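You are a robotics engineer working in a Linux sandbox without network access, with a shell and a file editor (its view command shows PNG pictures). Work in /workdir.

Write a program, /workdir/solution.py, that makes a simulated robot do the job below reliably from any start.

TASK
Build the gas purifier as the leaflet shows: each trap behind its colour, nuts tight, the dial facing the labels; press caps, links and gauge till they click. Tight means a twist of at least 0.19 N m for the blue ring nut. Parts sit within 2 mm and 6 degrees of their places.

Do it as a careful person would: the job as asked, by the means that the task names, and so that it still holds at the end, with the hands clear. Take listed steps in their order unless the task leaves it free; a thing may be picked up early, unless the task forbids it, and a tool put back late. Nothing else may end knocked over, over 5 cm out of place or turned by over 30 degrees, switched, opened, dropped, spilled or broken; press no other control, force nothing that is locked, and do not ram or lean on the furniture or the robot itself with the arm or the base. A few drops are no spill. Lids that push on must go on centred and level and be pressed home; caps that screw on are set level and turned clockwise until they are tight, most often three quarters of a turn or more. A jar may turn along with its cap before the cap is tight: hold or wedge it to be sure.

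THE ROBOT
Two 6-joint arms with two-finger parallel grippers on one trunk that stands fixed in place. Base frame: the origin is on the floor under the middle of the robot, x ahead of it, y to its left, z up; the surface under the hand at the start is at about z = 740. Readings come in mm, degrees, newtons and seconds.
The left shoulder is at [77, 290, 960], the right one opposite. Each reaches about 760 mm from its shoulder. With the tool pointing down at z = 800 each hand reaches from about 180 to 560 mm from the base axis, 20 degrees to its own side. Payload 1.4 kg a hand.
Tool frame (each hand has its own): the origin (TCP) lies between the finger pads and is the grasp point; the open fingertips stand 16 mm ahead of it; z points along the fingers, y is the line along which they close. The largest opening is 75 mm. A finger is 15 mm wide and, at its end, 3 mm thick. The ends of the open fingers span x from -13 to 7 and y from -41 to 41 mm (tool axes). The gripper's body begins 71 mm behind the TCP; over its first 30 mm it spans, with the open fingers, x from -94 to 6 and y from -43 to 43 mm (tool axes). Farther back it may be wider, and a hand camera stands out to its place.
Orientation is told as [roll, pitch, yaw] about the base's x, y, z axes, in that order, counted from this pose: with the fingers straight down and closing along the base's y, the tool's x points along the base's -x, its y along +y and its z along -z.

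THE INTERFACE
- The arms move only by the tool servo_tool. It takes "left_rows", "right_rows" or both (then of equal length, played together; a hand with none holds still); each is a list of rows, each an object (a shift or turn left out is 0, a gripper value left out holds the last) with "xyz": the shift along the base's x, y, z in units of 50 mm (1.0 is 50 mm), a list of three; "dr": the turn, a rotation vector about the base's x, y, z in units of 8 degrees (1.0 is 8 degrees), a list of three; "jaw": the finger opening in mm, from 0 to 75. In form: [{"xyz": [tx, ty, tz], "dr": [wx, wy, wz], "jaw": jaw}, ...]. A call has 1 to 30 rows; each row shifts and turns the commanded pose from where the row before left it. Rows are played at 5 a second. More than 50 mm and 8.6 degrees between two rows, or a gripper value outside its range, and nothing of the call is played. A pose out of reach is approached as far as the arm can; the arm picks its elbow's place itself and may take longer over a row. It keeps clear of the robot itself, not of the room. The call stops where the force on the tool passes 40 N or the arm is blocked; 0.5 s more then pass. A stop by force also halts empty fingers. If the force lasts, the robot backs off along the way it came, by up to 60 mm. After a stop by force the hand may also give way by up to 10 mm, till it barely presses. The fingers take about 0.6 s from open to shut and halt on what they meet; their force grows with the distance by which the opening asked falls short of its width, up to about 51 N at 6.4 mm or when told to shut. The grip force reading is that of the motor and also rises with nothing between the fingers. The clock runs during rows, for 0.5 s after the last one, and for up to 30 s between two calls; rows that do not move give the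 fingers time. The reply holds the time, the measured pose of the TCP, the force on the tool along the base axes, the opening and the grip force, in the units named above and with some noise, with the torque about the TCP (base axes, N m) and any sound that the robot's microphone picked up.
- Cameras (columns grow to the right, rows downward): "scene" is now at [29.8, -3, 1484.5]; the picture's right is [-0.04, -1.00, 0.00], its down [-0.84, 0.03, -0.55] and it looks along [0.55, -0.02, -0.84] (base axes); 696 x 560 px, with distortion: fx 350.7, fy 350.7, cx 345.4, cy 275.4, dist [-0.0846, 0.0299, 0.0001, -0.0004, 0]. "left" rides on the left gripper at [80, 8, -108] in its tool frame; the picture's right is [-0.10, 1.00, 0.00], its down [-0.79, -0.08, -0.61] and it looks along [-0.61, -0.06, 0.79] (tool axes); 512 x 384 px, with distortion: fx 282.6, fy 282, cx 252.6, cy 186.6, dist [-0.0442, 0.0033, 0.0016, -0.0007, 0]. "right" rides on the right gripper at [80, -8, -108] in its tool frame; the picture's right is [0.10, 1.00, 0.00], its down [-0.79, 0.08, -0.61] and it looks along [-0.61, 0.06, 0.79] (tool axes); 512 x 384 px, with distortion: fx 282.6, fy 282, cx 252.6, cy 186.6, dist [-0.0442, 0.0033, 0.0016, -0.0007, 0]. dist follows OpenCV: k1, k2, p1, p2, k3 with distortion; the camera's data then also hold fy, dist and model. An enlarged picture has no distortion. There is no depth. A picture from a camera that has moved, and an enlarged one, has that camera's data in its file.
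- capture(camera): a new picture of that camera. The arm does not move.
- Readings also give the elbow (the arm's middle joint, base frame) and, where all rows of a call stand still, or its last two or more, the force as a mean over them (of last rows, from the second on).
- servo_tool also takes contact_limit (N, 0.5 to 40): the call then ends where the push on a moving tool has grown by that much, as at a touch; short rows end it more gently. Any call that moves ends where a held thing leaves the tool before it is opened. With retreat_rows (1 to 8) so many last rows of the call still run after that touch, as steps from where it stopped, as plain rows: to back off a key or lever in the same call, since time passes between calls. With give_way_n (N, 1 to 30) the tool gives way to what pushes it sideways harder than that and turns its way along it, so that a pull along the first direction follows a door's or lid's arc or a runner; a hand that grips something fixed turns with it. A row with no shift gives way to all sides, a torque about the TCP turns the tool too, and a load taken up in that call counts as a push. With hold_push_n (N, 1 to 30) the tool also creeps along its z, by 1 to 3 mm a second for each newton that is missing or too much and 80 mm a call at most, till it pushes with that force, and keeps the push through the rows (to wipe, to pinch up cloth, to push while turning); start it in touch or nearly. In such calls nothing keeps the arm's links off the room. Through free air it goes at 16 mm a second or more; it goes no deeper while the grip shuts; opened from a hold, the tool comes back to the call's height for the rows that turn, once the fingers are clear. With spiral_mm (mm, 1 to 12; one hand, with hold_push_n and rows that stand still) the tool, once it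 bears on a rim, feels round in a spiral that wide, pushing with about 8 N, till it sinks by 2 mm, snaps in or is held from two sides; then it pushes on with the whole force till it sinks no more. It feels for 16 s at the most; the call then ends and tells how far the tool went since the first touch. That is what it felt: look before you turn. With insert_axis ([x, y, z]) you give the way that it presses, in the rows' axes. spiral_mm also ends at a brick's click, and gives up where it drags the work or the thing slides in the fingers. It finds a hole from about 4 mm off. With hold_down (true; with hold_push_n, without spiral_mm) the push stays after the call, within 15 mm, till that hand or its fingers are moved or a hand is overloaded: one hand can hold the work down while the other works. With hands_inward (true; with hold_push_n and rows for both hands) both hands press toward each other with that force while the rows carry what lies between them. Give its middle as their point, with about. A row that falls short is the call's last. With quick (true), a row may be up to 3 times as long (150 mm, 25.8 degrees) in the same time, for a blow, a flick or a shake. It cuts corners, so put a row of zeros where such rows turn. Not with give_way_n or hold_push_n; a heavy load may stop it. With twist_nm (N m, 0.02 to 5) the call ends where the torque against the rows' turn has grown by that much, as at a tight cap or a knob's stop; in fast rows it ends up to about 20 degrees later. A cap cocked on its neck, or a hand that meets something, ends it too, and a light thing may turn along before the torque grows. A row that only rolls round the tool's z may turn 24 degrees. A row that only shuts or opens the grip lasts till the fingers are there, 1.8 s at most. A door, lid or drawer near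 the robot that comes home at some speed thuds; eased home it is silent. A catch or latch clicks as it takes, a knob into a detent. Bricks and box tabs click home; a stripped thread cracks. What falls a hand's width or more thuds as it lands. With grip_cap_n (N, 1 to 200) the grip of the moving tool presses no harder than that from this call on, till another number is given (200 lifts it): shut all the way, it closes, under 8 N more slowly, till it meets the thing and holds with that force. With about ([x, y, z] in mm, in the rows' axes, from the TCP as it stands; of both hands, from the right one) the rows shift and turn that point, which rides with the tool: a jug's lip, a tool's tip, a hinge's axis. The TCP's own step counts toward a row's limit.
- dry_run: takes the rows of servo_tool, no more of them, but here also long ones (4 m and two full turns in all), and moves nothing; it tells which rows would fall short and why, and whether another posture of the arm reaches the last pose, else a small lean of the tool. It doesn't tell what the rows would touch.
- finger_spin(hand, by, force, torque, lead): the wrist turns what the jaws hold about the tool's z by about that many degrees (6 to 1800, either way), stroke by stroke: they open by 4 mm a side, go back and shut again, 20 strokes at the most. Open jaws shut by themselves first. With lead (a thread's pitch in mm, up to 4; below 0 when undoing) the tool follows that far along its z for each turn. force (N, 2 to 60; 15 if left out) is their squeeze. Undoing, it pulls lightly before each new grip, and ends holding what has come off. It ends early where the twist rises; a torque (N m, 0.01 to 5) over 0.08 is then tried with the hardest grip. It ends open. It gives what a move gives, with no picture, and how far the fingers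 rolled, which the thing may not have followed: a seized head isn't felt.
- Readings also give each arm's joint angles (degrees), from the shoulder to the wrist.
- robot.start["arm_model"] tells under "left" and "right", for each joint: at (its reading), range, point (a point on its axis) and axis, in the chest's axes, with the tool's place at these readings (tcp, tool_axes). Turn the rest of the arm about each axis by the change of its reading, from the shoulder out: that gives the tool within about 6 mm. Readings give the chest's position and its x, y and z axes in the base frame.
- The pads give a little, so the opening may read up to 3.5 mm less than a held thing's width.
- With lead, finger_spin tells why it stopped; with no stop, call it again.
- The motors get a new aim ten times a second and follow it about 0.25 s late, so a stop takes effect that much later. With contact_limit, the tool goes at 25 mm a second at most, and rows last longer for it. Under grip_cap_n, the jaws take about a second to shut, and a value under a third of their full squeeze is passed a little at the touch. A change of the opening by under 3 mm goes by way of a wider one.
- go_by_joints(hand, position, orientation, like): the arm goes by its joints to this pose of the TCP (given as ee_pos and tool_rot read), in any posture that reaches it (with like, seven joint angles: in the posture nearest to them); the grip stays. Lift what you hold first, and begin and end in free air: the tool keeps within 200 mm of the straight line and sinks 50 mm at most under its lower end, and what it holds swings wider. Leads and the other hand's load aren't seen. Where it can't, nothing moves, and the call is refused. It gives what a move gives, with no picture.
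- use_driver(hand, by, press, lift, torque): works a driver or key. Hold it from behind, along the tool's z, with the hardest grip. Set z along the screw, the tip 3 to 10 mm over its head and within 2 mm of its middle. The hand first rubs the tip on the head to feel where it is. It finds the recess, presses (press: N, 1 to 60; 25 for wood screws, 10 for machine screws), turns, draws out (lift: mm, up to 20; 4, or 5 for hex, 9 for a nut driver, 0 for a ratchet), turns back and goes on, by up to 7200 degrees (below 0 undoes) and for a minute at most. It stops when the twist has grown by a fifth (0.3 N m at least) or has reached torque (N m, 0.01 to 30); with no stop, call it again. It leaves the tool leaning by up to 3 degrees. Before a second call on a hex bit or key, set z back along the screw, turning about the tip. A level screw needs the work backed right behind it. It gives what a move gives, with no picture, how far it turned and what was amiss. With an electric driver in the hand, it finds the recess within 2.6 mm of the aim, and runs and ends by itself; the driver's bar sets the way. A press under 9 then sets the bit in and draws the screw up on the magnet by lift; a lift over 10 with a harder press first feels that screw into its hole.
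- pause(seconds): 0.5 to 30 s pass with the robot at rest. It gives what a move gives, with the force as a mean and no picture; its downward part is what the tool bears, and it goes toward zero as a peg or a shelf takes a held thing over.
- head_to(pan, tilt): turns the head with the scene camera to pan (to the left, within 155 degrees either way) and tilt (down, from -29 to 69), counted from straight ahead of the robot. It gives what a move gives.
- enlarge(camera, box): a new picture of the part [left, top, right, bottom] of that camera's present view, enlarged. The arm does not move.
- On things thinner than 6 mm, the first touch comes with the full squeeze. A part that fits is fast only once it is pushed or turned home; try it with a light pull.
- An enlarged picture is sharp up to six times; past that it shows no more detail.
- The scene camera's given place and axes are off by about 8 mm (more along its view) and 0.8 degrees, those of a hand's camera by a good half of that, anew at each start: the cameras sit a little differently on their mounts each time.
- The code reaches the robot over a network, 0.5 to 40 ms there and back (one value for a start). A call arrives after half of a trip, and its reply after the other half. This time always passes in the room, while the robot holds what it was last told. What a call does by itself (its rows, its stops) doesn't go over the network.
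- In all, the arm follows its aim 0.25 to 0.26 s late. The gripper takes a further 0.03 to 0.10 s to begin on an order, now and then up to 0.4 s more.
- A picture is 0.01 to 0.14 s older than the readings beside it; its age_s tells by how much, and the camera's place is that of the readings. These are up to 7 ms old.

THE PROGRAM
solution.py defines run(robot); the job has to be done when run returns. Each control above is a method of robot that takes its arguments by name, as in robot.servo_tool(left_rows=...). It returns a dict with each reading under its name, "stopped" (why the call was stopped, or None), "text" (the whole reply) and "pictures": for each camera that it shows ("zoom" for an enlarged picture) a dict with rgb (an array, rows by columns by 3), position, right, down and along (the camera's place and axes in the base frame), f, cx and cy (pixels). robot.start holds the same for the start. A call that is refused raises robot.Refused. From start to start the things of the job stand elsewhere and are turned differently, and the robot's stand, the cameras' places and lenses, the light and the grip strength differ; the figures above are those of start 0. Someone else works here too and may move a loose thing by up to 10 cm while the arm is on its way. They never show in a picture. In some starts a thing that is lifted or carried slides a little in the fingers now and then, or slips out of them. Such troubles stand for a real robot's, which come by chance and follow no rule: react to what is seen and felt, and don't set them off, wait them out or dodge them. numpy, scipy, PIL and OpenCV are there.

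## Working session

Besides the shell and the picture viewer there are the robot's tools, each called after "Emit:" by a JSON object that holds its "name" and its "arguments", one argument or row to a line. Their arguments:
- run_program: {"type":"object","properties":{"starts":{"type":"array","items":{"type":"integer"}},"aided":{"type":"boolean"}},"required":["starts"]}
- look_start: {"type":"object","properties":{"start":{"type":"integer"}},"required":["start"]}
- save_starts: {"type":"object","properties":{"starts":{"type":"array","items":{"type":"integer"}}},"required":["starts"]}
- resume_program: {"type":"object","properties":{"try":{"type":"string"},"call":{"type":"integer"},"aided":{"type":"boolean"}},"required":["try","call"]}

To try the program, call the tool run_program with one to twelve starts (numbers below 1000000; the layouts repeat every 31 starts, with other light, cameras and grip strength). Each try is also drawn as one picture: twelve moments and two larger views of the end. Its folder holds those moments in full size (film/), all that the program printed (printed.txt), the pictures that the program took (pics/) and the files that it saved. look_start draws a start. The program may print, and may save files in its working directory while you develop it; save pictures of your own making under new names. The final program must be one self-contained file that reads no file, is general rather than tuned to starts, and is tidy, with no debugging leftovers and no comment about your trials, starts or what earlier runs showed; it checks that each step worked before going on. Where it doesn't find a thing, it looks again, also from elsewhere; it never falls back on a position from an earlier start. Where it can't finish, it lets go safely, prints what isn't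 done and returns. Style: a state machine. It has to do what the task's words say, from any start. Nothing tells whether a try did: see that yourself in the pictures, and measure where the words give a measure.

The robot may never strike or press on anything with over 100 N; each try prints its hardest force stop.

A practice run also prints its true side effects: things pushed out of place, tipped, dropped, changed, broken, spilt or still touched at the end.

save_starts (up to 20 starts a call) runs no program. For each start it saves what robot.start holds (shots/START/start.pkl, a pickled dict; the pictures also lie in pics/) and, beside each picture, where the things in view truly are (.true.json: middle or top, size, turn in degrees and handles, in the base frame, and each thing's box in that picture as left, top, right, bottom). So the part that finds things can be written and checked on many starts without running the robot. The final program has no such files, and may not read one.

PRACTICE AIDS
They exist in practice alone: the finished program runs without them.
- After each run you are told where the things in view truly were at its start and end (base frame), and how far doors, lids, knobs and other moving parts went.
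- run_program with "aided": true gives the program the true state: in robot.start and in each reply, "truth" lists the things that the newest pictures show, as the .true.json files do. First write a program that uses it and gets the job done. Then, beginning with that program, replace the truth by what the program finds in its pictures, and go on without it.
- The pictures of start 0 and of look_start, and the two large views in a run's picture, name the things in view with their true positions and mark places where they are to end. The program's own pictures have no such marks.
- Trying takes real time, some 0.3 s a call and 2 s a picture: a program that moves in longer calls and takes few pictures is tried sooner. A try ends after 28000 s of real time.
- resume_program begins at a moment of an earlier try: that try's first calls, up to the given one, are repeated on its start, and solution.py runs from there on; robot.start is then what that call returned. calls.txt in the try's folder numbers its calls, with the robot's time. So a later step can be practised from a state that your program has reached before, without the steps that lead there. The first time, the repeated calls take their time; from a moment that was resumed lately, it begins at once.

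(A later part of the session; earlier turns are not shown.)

View /tmp/a.jpg

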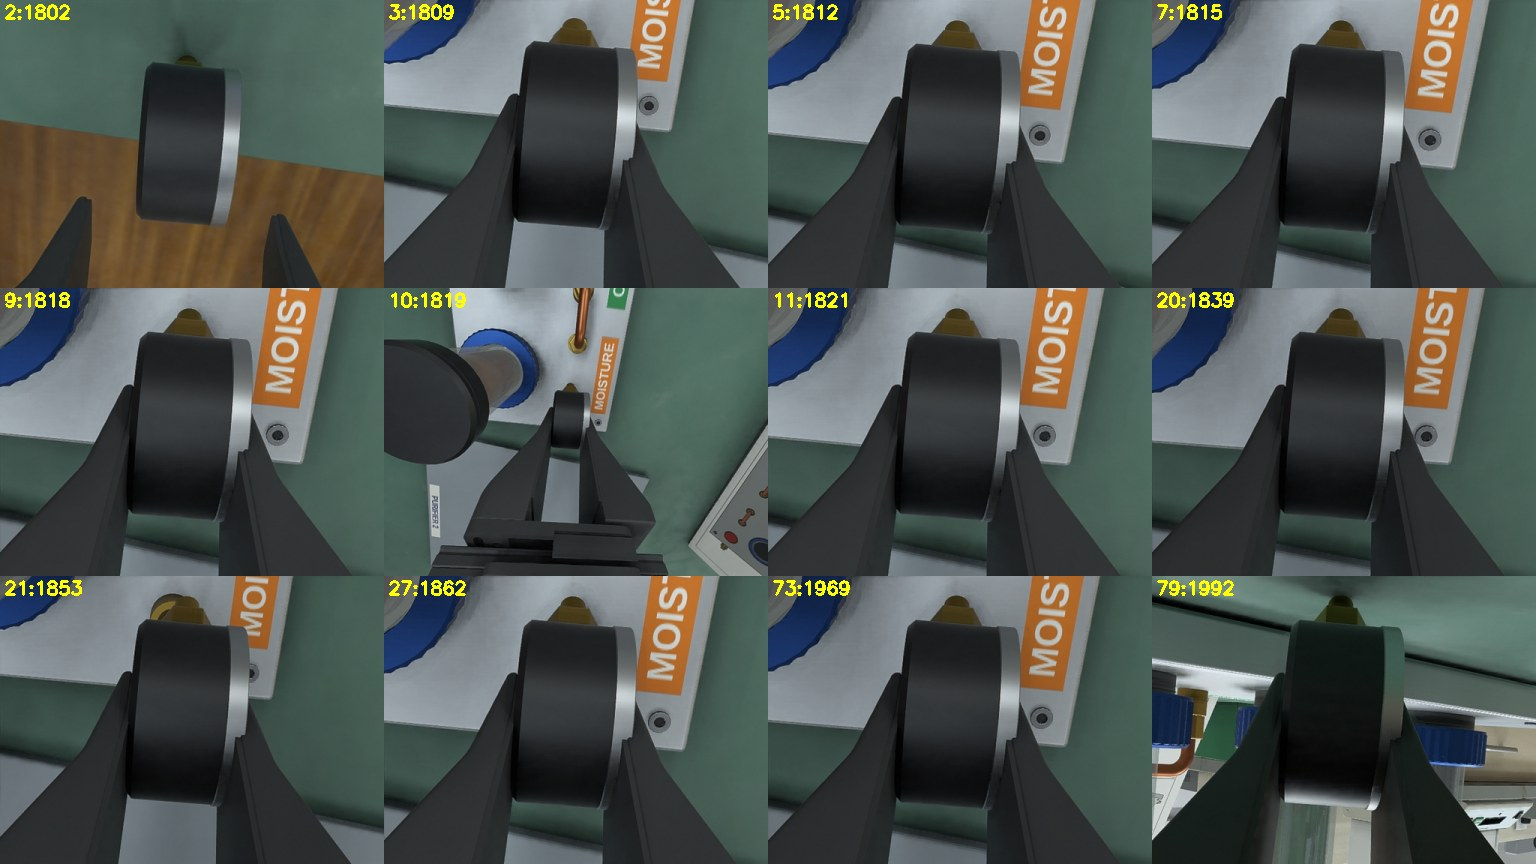

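```bash
cd /workdir; ls; ls src dev; wc -l src/*
```

```text
L
R
S
V
__pycache__
dev
mk
mont.py
pics
runs
shots
solution.py
src
start0
sv
dev:
b1.py
b2.py
b3.py
cr.py
e1.py
e2.py
e3.py
e4.py
e5.py
e6.py
e7.py
e8.py
ed.py
ehead.py
f1.py
f2.py
f5.py
f6.py
f7.py
final_047.py
g1.py
g2.py
g3.py
g4.py
g5.py
g6.py
g7.py
hook.py
k0.py
lib.py
m.py
p1.py
p2.py
p3.py
p4.py
p5.py
p6.py
plate_obs.pkl
q.py
s1.py
s2.py
s3.py
s4.py
show.py
t1.py
t2.py
t3.py
w1.py
x8.py
x_fit.py
x_hard.py
x_mix.py
xlib.py

src:
10_geometry.py
20_shape.py
30_view.py
40_kinematics.py
45_arm.py
50_things.py
55_plan.py
60_scene.py
70_planner.py
80_builder.py
    97 src/10_geometry.py
   112 src/20_shape.py
   254 src/30_view.py
   128 src/40_kinematics.py
   332 src/45_arm.py
   284 src/50_things.py
    55 src/55_plan.py
   451 src/60_scene.py
   354 src/70_planner.py
   634 src/80_builder.py
  2701 total
```

```bash
cd /workdir; sed -n 1,330p src/80_builder.py
```

```text
# ---------------------------------------------------------------- the state machine

THREAD, NUT_TRAVEL, TIGHT = 1.5, 4.5, 0.5
MOST_SETBACKS, MOST_MOVES, MOST_DABS, MOST_STROKES = 18, 16, 20, 30


class State(Enum):
    SURVEY = auto()
    LOOK = auto()
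    CALIBRATE = auto()
    CHOOSE = auto()
    INSPECT = auto()
    SEARCH = auto()
    APPROACH = auto()
    GRASP = auto()
    SLIDE = auto()
    RAKE = auto()
    CARRY = auto()
    SET_DOWN = auto()
    INSERT = auto()
    PRESS = auto()
    RELEASE = auto()
    CHECK = auto()
    TIGHTEN = auto()
    RECOVER = auto()
    FINISH = auto()
    END = auto()


DEEDS = {State.APPROACH: "take", State.GRASP: "take", State.CARRY: "fit", State.INSERT: "fit", State.PRESS: "fit",
         State.CHECK: "fit", State.TIGHTEN: "turn"}


def way_out(tool):
    """The direction nearest to straight up in which open fingers come off a thing."""
    return unit(EZ - tool[2, 1] * tool[:3, 1])


def round_about(thing, factor):
    return thing.middle + factor * (thing.corners - thing.middle)


class Hunch:
    """Where an opening may lie round its measured place; the doubt is greatest along the camera's line of sight."""
    REACH, STEP = 4.5, 0.25

    def __init__(self, sight, scale):
        ticks = np.arange(-self.REACH, self.REACH + 0.01, self.STEP)
        self.spots, self.scale = np.stack(np.meshgrid(ticks, ticks), -1), scale
        spread = 0.75 ** 2 * np.eye(2) + (1.8 / scale) ** 2 * np.outer(sight[:2], sight[:2])
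        self.chance = np.exp(-0.5 * np.sum(self.spots @ np.linalg.inv(spread) * self.spots, -1))

    def rule_out(self, spot):
        self.chance *= 1 - 0.8 * np.exp(-np.sum((self.spots - spot / self.scale) ** 2, -1))

    def best(self):
        return self.scale * self.spots.reshape(-1, 2)[cv2.GaussianBlur(self.chance, (0, 0), 0.8 / self.STEP).argmax()]


class Builder:
    """Builds the purifier. Each state is the method of its name, which returns the next state or raises a Setback."""

    def __init__(self, robot):
        self.link = Link(robot)
        self.arms = [Arm(self.link, side) for side in ("left", "right")]
        self.scene = Scene(self.link)
        self.planner = Planner(self.scene, self.arms)
        self.steps = leaflet()
        self.unsure, self.prepared, self.plate_goal = list(self.arms), False, None
        self.move, self.grip, self.likeness, self.bias = None, np.eye(4), 0.0, np.zeros(3)
        self.setbacks, self.moves, self.stuck, self.trouble, self.inspected = 0, 0, 0, "", True

    def run(self, state=State.SURVEY):
        while state is not State.END:
            try:
                state = getattr(self, state.name.lower())()
            except (Setback, ValueError, IndexError, cv2.error) as setback:
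                state = self.note(state, setback)

    def note(self, state, setback):
        """Reports and counts a setback, and makes the grasp that led to it dearer."""
        print(f"Setback ({state.name.lower()}): {setback}")
        self.trouble, self.inspected = str(setback), state is State.INSPECT
        self.setbacks, self.stuck = self.setbacks + 1, self.stuck + 1 if state is State.RECOVER else 0
        if state in DEEDS:
            self.move.thing.examined = False
            self.planner.resent(self.move, DEEDS[state])
        return State.RECOVER if self.setbacks < 2 * MOST_SETBACKS else State.FINISH

    def pending(self):
        """The jobs of the leaflet's first unfinished step: one that is begun first, then the farthest."""
        jobs = next(filter(None, ([job for job in step if not job.done] for step in self.steps)), [])
        return sorted(jobs, key=lambda job: (not job.thing, -(self.scene.plate.pose @ job.seat)[0, 3]))

    def accept(self, job, thing):
        """Counts a part as sitting at its seat."""
        job.thing = thing
        self.scene.fitted.append(thing)
        return State.LOOK if job.kind is NUT else self.complete(job)

    def complete(self, job):
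        job.done, self.setbacks, self.moves = True, 0, 0
        self.planner.grudges, self.planner.shunned, self.scene.phantoms = {}, [], []
        return State.LOOK

    # ---- what is in the hand

    @property
    def load(self):
        """The held thing, at the pose that follows from the hand's."""
        thing = self.move.thing
        thing.pose = self.move.arm.tool @ self.grip
        return thing

    @property
    def bulk(self):
        """The held thing's corners in the tool's frame."""
        return carry(self.grip, self.move.thing.kind.corners)

    def hold(self, move):
        self.planner.carried, self.scene.held = move, [move.thing] if move else []
        if move:
            self.link.sounds.clear()

    def gripping(self):
        return -5 < self.move.arm.gap - self.move.thing.kind.widths[self.move.grasp] < 2 and self.move.arm.gap > 3

    def clicked(self):
        """Whether the held thing has been heard to click home, and not to pop out since."""
        sounds = [sound for sound in self.link.sounds if any(word in sound for word in ("snap", "click", "pop"))]
        return bool(sounds) and "pop" not in sounds[-1]

    def see_load(self, anew=False):
        """Measures how the held thing sits in the fingers; anew, it may have slid down, or rolled on its rim."""
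        thing, tool = self.load, self.move.arm.tool
        if not self.gripping():
            raise Setback(f"the {thing.kind.name} has slipped")
        view = self.move.arm.look(round_about(thing, 1.45 if anew else 1.3))
        guesses = [(thing.pose, (1.5, 0.3, 1.5), (1, 1.5, 0.3), 0)]
        if anew:
            rolls = range(-24, 25, 6) if thing.kind is GAUGE and self.move.arm.gap > 30 else [0]
            guesses = [(thing.pose @ about(DIAL, turn(roll * DEG * EY)), (2.5, 0.5, 2.5), (4, 4, 1.5),
                        0.012 * np.sqrt(abs(roll))) for roll in rolls]
            guesses += [(shift(-slip * way_out(tool)) @ thing.pose, (5, 0.5, 6), (4, 15, 3), 0.07)
                        for slip in np.arange(0, 0.7 * thing.kind.middle[2], 8)]
        found = []
        for T, mm, degrees, handicap in guesses:
            fit = self.scene.locate(view, Thing(thing.kind, T), carry(tool, 9 * EZ), belief(mm, degrees, tool[:3, :3]))
            found.append(((fit.score - 0.2 - handicap) * fit.count, fit.score, fit.motion @ T))
        _, score, T = max(found, key=lambda entry: entry[0])
        if not anew and score < 0.75 * self.likeness:
            return self.see_load(anew=True)
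        if anew:
            self.likeness = score
        if score > 0.25:
            self.grip = inverse(tool) @ T
        return score > 0.25

    def find_goal(self):
        """Learns where the hand is from what its camera sees round the held thing's goal."""
        scene, arm, job = self.scene, self.move.arm, self.move.job
        on_plate = job and arm.sees(arm.tool, carry(scene.plate.pose, PLATE.shape.points)) > 0.15
        landmarks = scene.landmarks(*scene.loose, *scene.boards) if on_plate else scene.landmarks()
        if not arm.fix(landmarks, [self.load.body]) and on_plate:
            raise Setback("the plate is not where it was")

    def miss(self):
        """By how much the held thing is off its goal, as the hand's camera sees it: a shift and a turn."""
        self.see_load()
        self.find_goal()
        return screw_of(self.load.pose @ inverse(self.move.goal), self.move.goal[:3, 3])

    def tool_for(self, height):
        """The tool's pose that brings the held thing to a height above its goal, as straight as the joints allow."""
        arm, goal = self.move.arm, shift(self.bias + height * EZ) @ self.move.goal
        askew = turn_of((self.move.thing.kind.grasps[self.move.grasp] @ self.grip)[:3, :3])
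        for share in np.linspace(0, 1, 6):
            left = np.r_[share * askew[:2], askew[2] * (1 if self.move.thing.kind.round else share)]
            T = goal @ pose(turn(left)) @ inverse(self.grip)
            if leeway(arm.joints_for(T)) > DEG:
                break
        return T

    def hover(self, height):
        """Brings the held thing to a height above its goal and learns what the arm misses that by."""
        self.move.arm.run_up(self.tool_for(height))
        miss = self.miss() - height * np.eye(6)[2]
        if miss[2] > 8 or norm(miss[:2]) > 14:
            raise Setback(f"the {self.load.kind.name} does not get to its place")
        self.bias -= 0.7 * np.clip(miss[:3], -4, 4)
        return miss

    def altitude(self):
        """How far the held thing's lowest point is above where it will rest."""
        return self.load.corners[:, 2].min() - carry(self.move.goal, self.load.kind.corners)[:, 2].min()

    def touch_down(self):
        """Lowers the held thing till it bears on the table."""
        arm = self.move.arm
        for deeper in (9, 12, 16):
            if arm.reading("ft_force")[2] < 8:
                arm.run_up(self.tool_for(7), deeper)
                self.miss()
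            if self.altitude() < (8 if arm.reading("ft_force")[2] > 1.5 else 2):
                arm.relax()
                return True
        return False

    def poise(self):
        """Brings a thing that is to stand on its pins level and just over the table, so that it drops straight."""
        for slack in (1, 1, 1.2, 1.4, 1.7, 2, 20):
            lean, push = norm(self.hover(1.2)[3:5]), self.move.arm.reading("ft_force")[2]
            if lean < 0.8 * DEG * slack and push < 1.3 * slack and self.altitude() < min(2.2 * slack, 5):
                return True
            self.bias[2] += 0.3 * np.clip(push - 1, 0, 5)
        return False

    def push(self, force, axis):
        """Presses the held thing down with a force, and turns it about its foot to stand along an axis."""
        arm, T = self.move.arm, self.load.pose
        path = [arm.joints_for(shift(0, 0, -1) @ about(carry(T, 5 * EZ), swing(T[:3, 2], axis)) @ arm.tool)] * 3
        arm.follow(path, arm.loads(path, -force * EZ, carry(self.grip, 5 * EZ)), rest=1)

    def let_go(self, spare, height):
        arm, tool = self.move.arm, self.move.arm.tool
        arm.open(arm.gap + 1 + spare)
        self.hold(None)
        with suppress(Setback):
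            arm.glide(shift(12 * way_out(tool)) @ tool, 6)
        arm.rise(height - 12)

    def nearest_arm(self, point):
        return min(self.arms, key=lambda arm: norm(arm.root - point))

    def view_from(self, arm, point, distance, elevation, aside):
        """Turns a hand's camera on a point, from as near to the given distance and direction as it can."""
        azimuth, room = heading(point - arm.root) + aside * arm.sign * DEG, self.scene.room()
        self.arms[arm is self.arms[0]].park(room)
        axes = leaning_hand(azimuth, (70 - elevation) * DEG)
        sight = turn(azimuth * EZ) @ turn(elevation * DEG * EY) @ EX
        for extra in range(0, 200, 20):
            T = shift(point - distance * sight + extra * EZ - carry(axes, arm.mount[:3, 3])) @ axes
            q = np.clip(arm.joints_for(T), LOWEST + 5 * DEG, HIGHEST - 5 * DEG)
            if clearance(arm.balls(q, arm.gap), room.floors + room.solids) > 35:
                break
        arm.travel(room, q)
        arm.play((), rest=1)
        return arm.fix(self.scene.landmarks())

    # ---- states

    def survey(self):
        for arm in self.arms:
            arm.sweep([arm.home])
        self.scene.survey()
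        return State.LOOK

    def look(self):
        scene, carried = self.scene, self.planner.carried
        if carried:
            carried.arm.travel(scene.room(), carried.arm.above(carried.tool, 130), self.bulk)
        for arm in () if carried else self.arms:
            arm.park(scene.room())
        before = scene.plate.corners
        scene.update(carried.arm.screens() if carried else ())
        if norm(scene.plate.corners - before, axis=1).max() > 20:
            self.prepared, self.plate_goal = len(scene.fitted) > 3, None
        for tower in zip(*self.steps[1:4]):
            loose = tower[0].done and tower[-1].turned < 2 * np.pi
            if loose and not scene.still_there(scene.view, copy(tower[0].thing)):
                for job in tower:
                    scene.fitted = [thing for thing in scene.fitted if thing is not job.thing]
                    job.thing, job.done, job.turned = None, False, 0.0
                raise Setback(f"the {tower[0].kind.name} has left its socket")
        return State.CALIBRATE if self.unsure and not carried else State.CHOOSE

    def calibrate(self):
        """Learns where an arm's hand truly is, from views of the plate and of the board on its side."""
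        arm, plate = self.unsure[0], self.scene.plate
        board = min(self.scene.boards + [plate], key=lambda thing: norm(thing.middle - arm.root))
        arm.forget()
        arm.open(WIDEST)
        swerve = 12 * np.sin(2.0 * self.setbacks)
        fingers, found = arm.find_fingers(), []
        for thing, *where in ((plate, 340, 62, 0), (board, 300, 66, 20), (board, 280, 42, -25), (plate, 270, 45, -25),
                              (plate, 260, 55, 30)):
            found.append(self.view_from(arm, thing.middle, *np.add(where, (0, 0, swerve))))
            fingers = fingers or arm.find_fingers()
        if not (fingers and sum(map(bool, found)) >= 4):
            raise Setback(f"the {arm.side} hand's camera does not find the plate")
        self.unsure.remove(arm)
        arm.park(self.scene.room())
        return State.CALIBRATE if self.unsure else State.CHOOSE

    def choose(self):
        planner, jobs = self.planner, self.pending()
        self.moves += 1
        spent = self.setbacks >= MOST_SETBACKS or self.moves > MOST_MOVES + self.setbacks
        if planner.carried:
            thing = planner.carried.thing
            move = planner.fit(jobs[0]) if thing.kind is jobs[0].kind and self.prepared and not spent else None
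            move = move or planner.aside(thing, [])
            if not move:
                raise Setback(f"no place for the {thing.kind.name} is in reach")
            self.move = move
            return State.CARRY
        if not jobs or spent:
            return State.FINISH
        if not self.inspected and any(job.kind in self.scene.missing() for job in jobs):
            return State.INSPECT
        move = None if self.prepared else self.preparation()
        for job in jobs:
            if job.thing and not move:
                move = planner.tighten(job)
            move = move or (None if job.thing else planner.fit(job))
        if not move and any(job.kind in self.scene.missing() for job in jobs):
            return State.SEARCH
        move = move or planner.unblock(jobs[0])
        if not move:
            self.prepared, self.plate_goal = False, None
            raise Setback(f"no hand can get at the {jobs[0].kind.name}")
        self.move, move.arm.aim = move, None
        return State.TIGHTEN if move.stroke else State.APPROACH

    def preparation(self):
        """Slides the plate into easy reach and off parts that it shuts in, and brings out those that it would."""
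        if self.plate_goal is None:
            self.plate_goal = self.planner.plate_goal()
```

```bash
cd /workdir; sed -n 331,640p src/80_builder.py
```

```text
        move = (self.plate_goal is not None and self.planner.drag(self.plate_goal)) or self.planner.fetch_early()
        self.prepared = not move or self.moves > MOST_MOVES - 5
        return move

    def inspect(self):
        """Looks whether a lost part has landed at or on one of its seats."""
        scene, self.inspected = self.scene, True
        for job in self.pending():
            if job.kind in scene.missing() and not job.thing:
                seated = Thing(job.kind, scene.plate.pose @ job.seat)
                arm = self.nearest_arm(scene.plate.middle)
                self.view_from(arm, seated.middle + job.entry / 2 * EZ, 230, 55, 0)
                perched = Thing(job.kind, shift(0, 0, job.entry) @ seated.pose)
                view = arm.look(np.vstack([round_about(seated, 1.8), round_about(perched, 1.8)]))
                thing = best_of([scene.leaning([scene.view, view], copy(guess)) for guess in (seated, perched)])[0]
                if thing.merit > 0.27:
                    if not job.clicks and job.sits(norm(thing.middle - seated.middle), tilt(thing.pose)):
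                        return self.accept(job, seated)
                    thing.examined = True
                    scene.loose.append(thing)
        return State.LOOK

    def search(self):
        """Looks for missing parts with the hands' cameras: where the head's picture hints at one, then all round."""
        scene, count = self.scene, len(self.scene.loose)
        wanted = [job.kind for job in self.pending()]
        for thing, aside in product([thing for thing in scene.suspects if thing.kind in wanted][:2], (-25, 25)):
            arm, thing = self.nearest_arm(thing.middle), copy(thing)
            scene.loose.append(thing)
            self.view_from(arm, thing.middle, 220, 68, aside)
            scene.reconsider(arm.look(round_about(thing, 2), 1.4), thing)
            if thing.merit > 0.22 and scene.plausible(thing):
                thing.examined = True
                return State.LOOK
            scene.loose.remove(thing)
        for arm in self.arms:
            places = [scene.plate.middle + (x, 60 * arm.sign, 0) for x in (80, -60)]
            for place, aside in product(places + [(x, 380 * arm.sign, TABLE) for x in (450, 650)], (-30, 30)):
                view = self.view_from(arm, np.array(place), 260, 58, aside)
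                scene.search(view or arm.look())
                scene.loose[count:] = [thing for thing in scene.loose[count:] if scene.still_there(scene.view, thing)]
                if len(scene.loose) > count:
                    return State.LOOK
        self.setbacks += 2
        raise Setback("not found: " + ", ".join(kind.name for kind in scene.missing()))

    def approach(self):
        """Brings the open hand over a thing and measures it from there."""
        scene, move = self.scene, self.move
        arm, thing, kind = move.arm, move.thing, move.thing.kind
        height = 40 + max(thing.corners[:, 2].max() - move.tool[2, 3] - 10, 0)
        height, spare = (110, PLACE_SPARE + 2) if kind in HANDLES and scene.fitted else (height, PICK_SPARE)
        arm.open(kind.widths[move.grasp] + spare)
        arm.travel(scene.room(), arm.above(move.tool, height))
        arm.play((), rest=1)
        wide, before = arm.fix(scene.landmarks()), thing.pose
        if kind in HANDLES:
            if not wide:
                raise Setback("the plate is not where it was")
            return State.GRASP
        plain = thing.upright and thing.merit > 0.4 and kind is not GAUGE and not self.setbacks
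        doubtful, thing.examined = not (thing.examined or plain), True
        if doubtful:
            scene.reconsider(arm.look(round_about(thing, 2), 1.4), thing)
        view = arm.look(round_about(thing, 1.5))
        if doubtful and kind in (SLEEVE, *TRAPS):
            scene.find_flange(view, thing)
        change = screw_of(thing.pose @ inverse(before), thing.middle) / np.repeat([6, 8 * DEG], 3)
        if thing.merit > 0.2 and norm(change) > 1:
            return State.LOOK
        lean = 0.3 if thing.lean < 2 * DEG else 2.5
        prior = belief((3, 3, 1.2), (lean, lean, 5)) + kind.round * belief(1e3, (1e3, 1e3, 0.1), thing.pose[:3, :3])
        fit = scene.locate(view, thing, thing.middle, prior)
        hidden = fit.count < 30
        if fit.score < 0.25 and not hidden:
            scene.loose.remove(thing)
            scene.phantoms.append(Thing(kind, before))
            raise Setback(f"the {kind.name} is not where it was")
        thing.pose = before if hidden else fit.motion @ thing.pose
        move.tool = thing.pose @ inverse(before) @ move.tool
        return State.RAKE if move.rakes else State.GRASP

    def grasp(self):
        move = self.move
        arm, thing = move.arm, move.thing
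        if abs(move.tool[2, 1]) > 0.2:
            arm.glide(shift(18 * way_out(move.tool)) @ move.tool, 10)
        arm.glide(move.tool, 10, rest=1)
        landed = inverse(arm.tool) @ move.tool
        arm.shut()
        arm.play((), rest=0 if self.gripping() else 3)
        if not self.gripping():
            raise Setback(f"the fingers missed the {thing.kind.name}")
        self.grip = shift(landed[0, 3], 0, landed[2, 3]) @ inverse(thing.kind.grasps[move.grasp])
        if thing.kind in HANDLES:
            return State.SLIDE
        height = self.planner.lift(thing)
        self.scene.loose.remove(thing)
        self.hold(move)
        arm.rise(height)
        return State.CARRY

    def slide(self):
        """Drags the plate by its middle socket, or by the nut on it, which is then tightened once more."""
        arm = self.move.arm
        goal = self.move.goal @ inverse(self.scene.plate.pose) @ arm.tool
        for force in (8, 9, 10, 11, 12, 13):
            way = goal[:3, 3] - arm.tool[:3, 3]
            if norm(way) < 8:
                break
            path = arm.line(goal, 4)
            arm.follow(path, arm.loads(path, force * unit(way), 13 * EZ), rest=1)
        arm.relax()
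        self.let_go(PLACE_SPARE + 2, 110 if self.scene.fitted else 45)
        self.plate_goal = None
        for job in sum(self.steps, []):
            job.done = job.done and not (job.kind is NUT and job.seat[0, 3] == 0)
        return State.LOOK

    def rake(self):
        """Lays the shut fingers on a far thing and draws it nearer."""
        move, arm = self.move, self.move.arm
        way = (move.goal - move.thing.pose)[:3, 3] * (1, 1, 0)
        arm.open(0)
        arm.glide(move.tool, 9, rest=1)
        path = arm.line(shift(way) @ move.tool, 4, move.tool)
        path = np.vstack([path[[0, 0, 0]], path])
        arm.follow(path, arm.loads(path, unit(way) - 4 * EZ, TIP * EZ), rest=1)
        arm.rise(60)
        return State.LOOK

    def carry(self):
        """Brings the held thing over its goal; one that sits badly in the fingers has to be taken anew."""
        move, room = self.move, self.scene.room()
        arm, job, self.bias = move.arm, move.job, np.zeros(3)
        self.hold(move)
        arm.travel(room, arm.above(self.tool_for(job.entry if job else 0), HOVER), self.bulk)
        arm.play((), rest=1)
        seen = self.see_load(anew=True)
        self.find_goal()
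        if job:
            T = self.tool_for(job.release)
            free = clearance(arm.balls(arm.joints_for(T), arm.gap), room.solids)
            askew = inverse(move.goal) @ T @ self.grip
            askew = tilt(askew) if job.kind.round else norm(turn_of(askew[:3, :3]))
            if not seen or askew > 4.5 * DEG or free < (0.5 if job.kind is SEAL else -2):
                move.job = None
                raise Setback(f"the {job.kind.name} sits badly in the fingers")
        return State.INSERT if job else State.SET_DOWN

    def set_down(self):
        """Sets the thing on the table and lets it go; should that be needed again, it is done another way."""
        arm, thing, goal = self.move.arm, self.move.thing, self.move.goal
        self.planner.resent(self.move, "put")
        self.planner.shunned.append(drum(10, -50, 50, shift(goal[:3, 3])))
        self.hover(7)
        if not (self.poise() if Thing(thing.kind, goal).on_pins else self.touch_down()):
            raise Setback(f"the {thing.kind.name} does not get down to the table")
        T = self.load.pose
        self.let_go(PICK_SPARE + 6, 45 + max(thing.corners[:, 2].max() - arm.tool[2, 3] - 10, 0))
        thing.pose, thing.examined = shift(*(T - goal)[:2, 3], 0) @ goal, False
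        self.scene.loose.append(thing)
        return State.LOOK

    def insert(self):
        """Dabs the part at its seat, correcting what the camera sees it miss by, till it goes in."""
        arm, job = self.move.arm, self.move.job
        sight = unit(self.load.middle - (arm.tool @ arm.mount)[:3, 3])
        hunch = Hunch(sight, 1 if job.kind in (SEAL, LINK, GAUGE) else 1.7)
        deeper, force = (8, 3.5) if job.clicks else (7 + job.entry - job.caught, 0)
        self.hover(job.entry + 4)
        for dab in range(MOST_DABS):
            aim = hunch.best()
            arm.run_up(shift(*aim, 0) @ self.tool_for(job.entry + 4), deeper, force, carry(self.grip, 5 * EZ))
            miss = self.miss()
            if job.clicks and self.clicked():
                return State.PRESS if norm(miss[3:5]) > 1.8 * DEG else State.RELEASE
            if norm(miss[:2]) < (3.5 if miss[2] < job.caught else 0.6 + 0.05 * dab if miss[2] < job.drop else 0):
                break
            hunch.rule_out(miss[:2])
            self.bias[:2] -= 0.5 * np.clip(miss[:2] - aim, -4, 4)
        else:
            raise Setback(f"the {job.kind.name} does not go in")
        if job.caught - job.release > 8:
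            arm.glide(self.tool_for(job.release), 6, rest=1)
        return State.PRESS if job.clicks else State.RELEASE

    def press(self):
        """Presses ever harder till the part clicks; one that jams is rocked a little."""
        for i, force in enumerate((3, 5, 7, 9, 10, 11, 12, 13, 15, 17)):
            self.push(force, EZ + (i > 2) * 2 * DEG * turn(2.4 * i * EZ) @ EX)
            if self.clicked():
                return State.RELEASE
            self.see_load()
        raise Setback(f"the {self.move.job.kind.name} does not click")

    def release(self):
        arm, job, spare = self.move.arm, self.move.job, PLACE_SPARE + 2
        arm.relax()
        if job.clicks:
            if not self.clicked():
                raise Setback(f"the {job.kind.name} has popped out")
            spare = arm.widest(self.scene.room(), arm.gap + spare) - arm.gap
        self.let_go(spare, 40)
        return State.CHECK

    def check(self):
        """Looks whether the part that was let go sits at its seat."""
        scene, move = self.scene, self.move
        arm, job, thing = move.arm, move.job, move.thing
        thing.pose = move.goal
        arm.play((), rest=1)
        arm.fix(scene.landmarks(*scene.loose, *scene.boards), [thing.body])
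        if job.clicks and not self.clicked():
            scene.loose.append(thing)
            raise Setback(f"the {job.kind.name} has popped out")
        fit = scene.locate(arm.look(round_about(thing, 1.5)), thing, move.goal[:3, 3],
                           belief((0.3, 0.3, 3), (3, 3, 0.1 if job.kind.round else 3)))
        off = screw_of(fit.motion, move.goal[:3, 3])
        if not (job.clicks or fit.score > 0.2 and job.sits(off[2], norm(off[3:]))):
            raise Setback(f"the {job.kind.name} does not sit at its seat")
        return self.accept(job, thing)

    def tighten(self):
        """Turns a nut clockwise, stroke by stroke, till it resists at the beginning of a stroke."""
        scene, move = self.scene, self.move
        arm, job, nut = move.arm, move.job, move.thing
        opening, landmarks = NUT.widths[move.grasp] + PLACE_SPARE + 2, scene.landmarks(nut, *scene.loose, *scene.boards)

        def tool(angle):
            return shift(0, 0, nut.pose[2, 3] - move.goal[2, 3]) @ about(nut.middle, turn(-angle * EZ)) @ move.tool

        def swing_round(begin, end):
            turns = np.abs(arm.joints_for(tool(end)) - arm.joints_for(tool(begin)))
            angles = np.linspace(begin, end, int(max(abs(end - begin) / 7, *turns[:4] / 5) / DEG) + 2)[1:]
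            arm.follow(arm.joints_for(np.array([tool(angle) for angle in angles])), rest=int(end < begin))

        angle = move.stroke / 2
        arm.open(opening)
        arm.travel(scene.room(), arm.above(tool(angle), 110))
        for height in (30, 0):
            if not arm.fix(landmarks, [nut.body]) and not height:
                raise Setback("the plate is not where it was")
            arm.glide(shift(0, 0, height) @ tool(angle), 10, rest=1)
        resisted, strokes = 0, 0
        while resisted < 2 and strokes < MOST_STROKES:
            if job.turned > 2 * np.pi * (NUT_TRAVEL / THREAD + 2 + self.setbacks):
                raise Setback("the nut does not get tight")
            swing_round(angle, 0)
            arm.open(0)
            if not self.gripping():
                raise Setback("the fingers missed the nut")
            angle, twist = 0.0, 0.0
            while angle < move.stroke and twist < TIGHT:
                step = min((4 if twist > TIGHT / 2 or resisted else 10) * DEG, move.stroke - angle + 1e-9)
                swing_round(angle, angle + step)
                angle, twist = angle + step, arm.reading("moment")[2]
            job.turned += max(angle - 5 * DEG, DEG)
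            resisted, strokes = resisted + 1 if twist >= TIGHT else 0, strokes + 1
            nut.pose[2, 3] = TABLE + job.seat[2, 3] - min(THREAD * job.turned / (2 * np.pi), NUT_TRAVEL)
            arm.follow([arm.q] * (3 if resisted else 1), jaw=opening)
        swing_round(angle, move.stroke / 2)
        arm.rise(110)
        if resisted < 2:
            return State.LOOK
        if job.turned < 2 * np.pi * (NUT_TRAVEL / THREAD - 1 - self.setbacks):
            raise Setback("the nut resists too early")
        return self.complete(job)

    def recover(self):
        """Takes the strain off the arms, lets go of what is not carried, and backs away upward."""
        if not self.scene.furniture and not self.scene.loose and not self.scene.fitted:
            return State.SURVEY if self.setbacks < 3 else State.FINISH
        if self.planner.carried and self.move.job and self.move.job.clicks and self.clicked():
            return State.RELEASE
        for arm in self.arms:
            if norm(arm.q - arm.home) > 8 * DEG:
                arm.take_aim()
                if self.planner.carried and not self.gripping():
                    self.hold(None)
                if not self.planner.carried and not arm.jaw:
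                    arm.open(max(arm.gap, self.move.thing.kind.widths[self.move.grasp]) + PLACE_SPARE)
                level = TABLE + (230 if self.planner.carried else 150)
                arm.rise(np.clip(level - arm.tool[2, 3], 10, 130), min(25 * self.stuck, 75))
        return State.LOOK

    def finish(self):
        """Leaves the hands empty and clear, and tells what is not done."""
        try:
            if self.planner.carried:
                self.move.arm.lower()
                self.let_go(PICK_SPARE, 60)
            for arm in self.arms if self.scene.plate else ():
                arm.park(self.scene.room())
        except Setback as setback:
            print(f"The hands could not be taken clear: {setback}.")
        left = [job.kind.name for step in self.steps for job in step if not job.done]
        print(f"Not done: {', '.join(left)}. Last trouble: {self.trouble}." if left else "The purifier is built.")
        return State.END


def run(robot):
    cv2.setNumThreads(1)
    Builder(robot).run()
```

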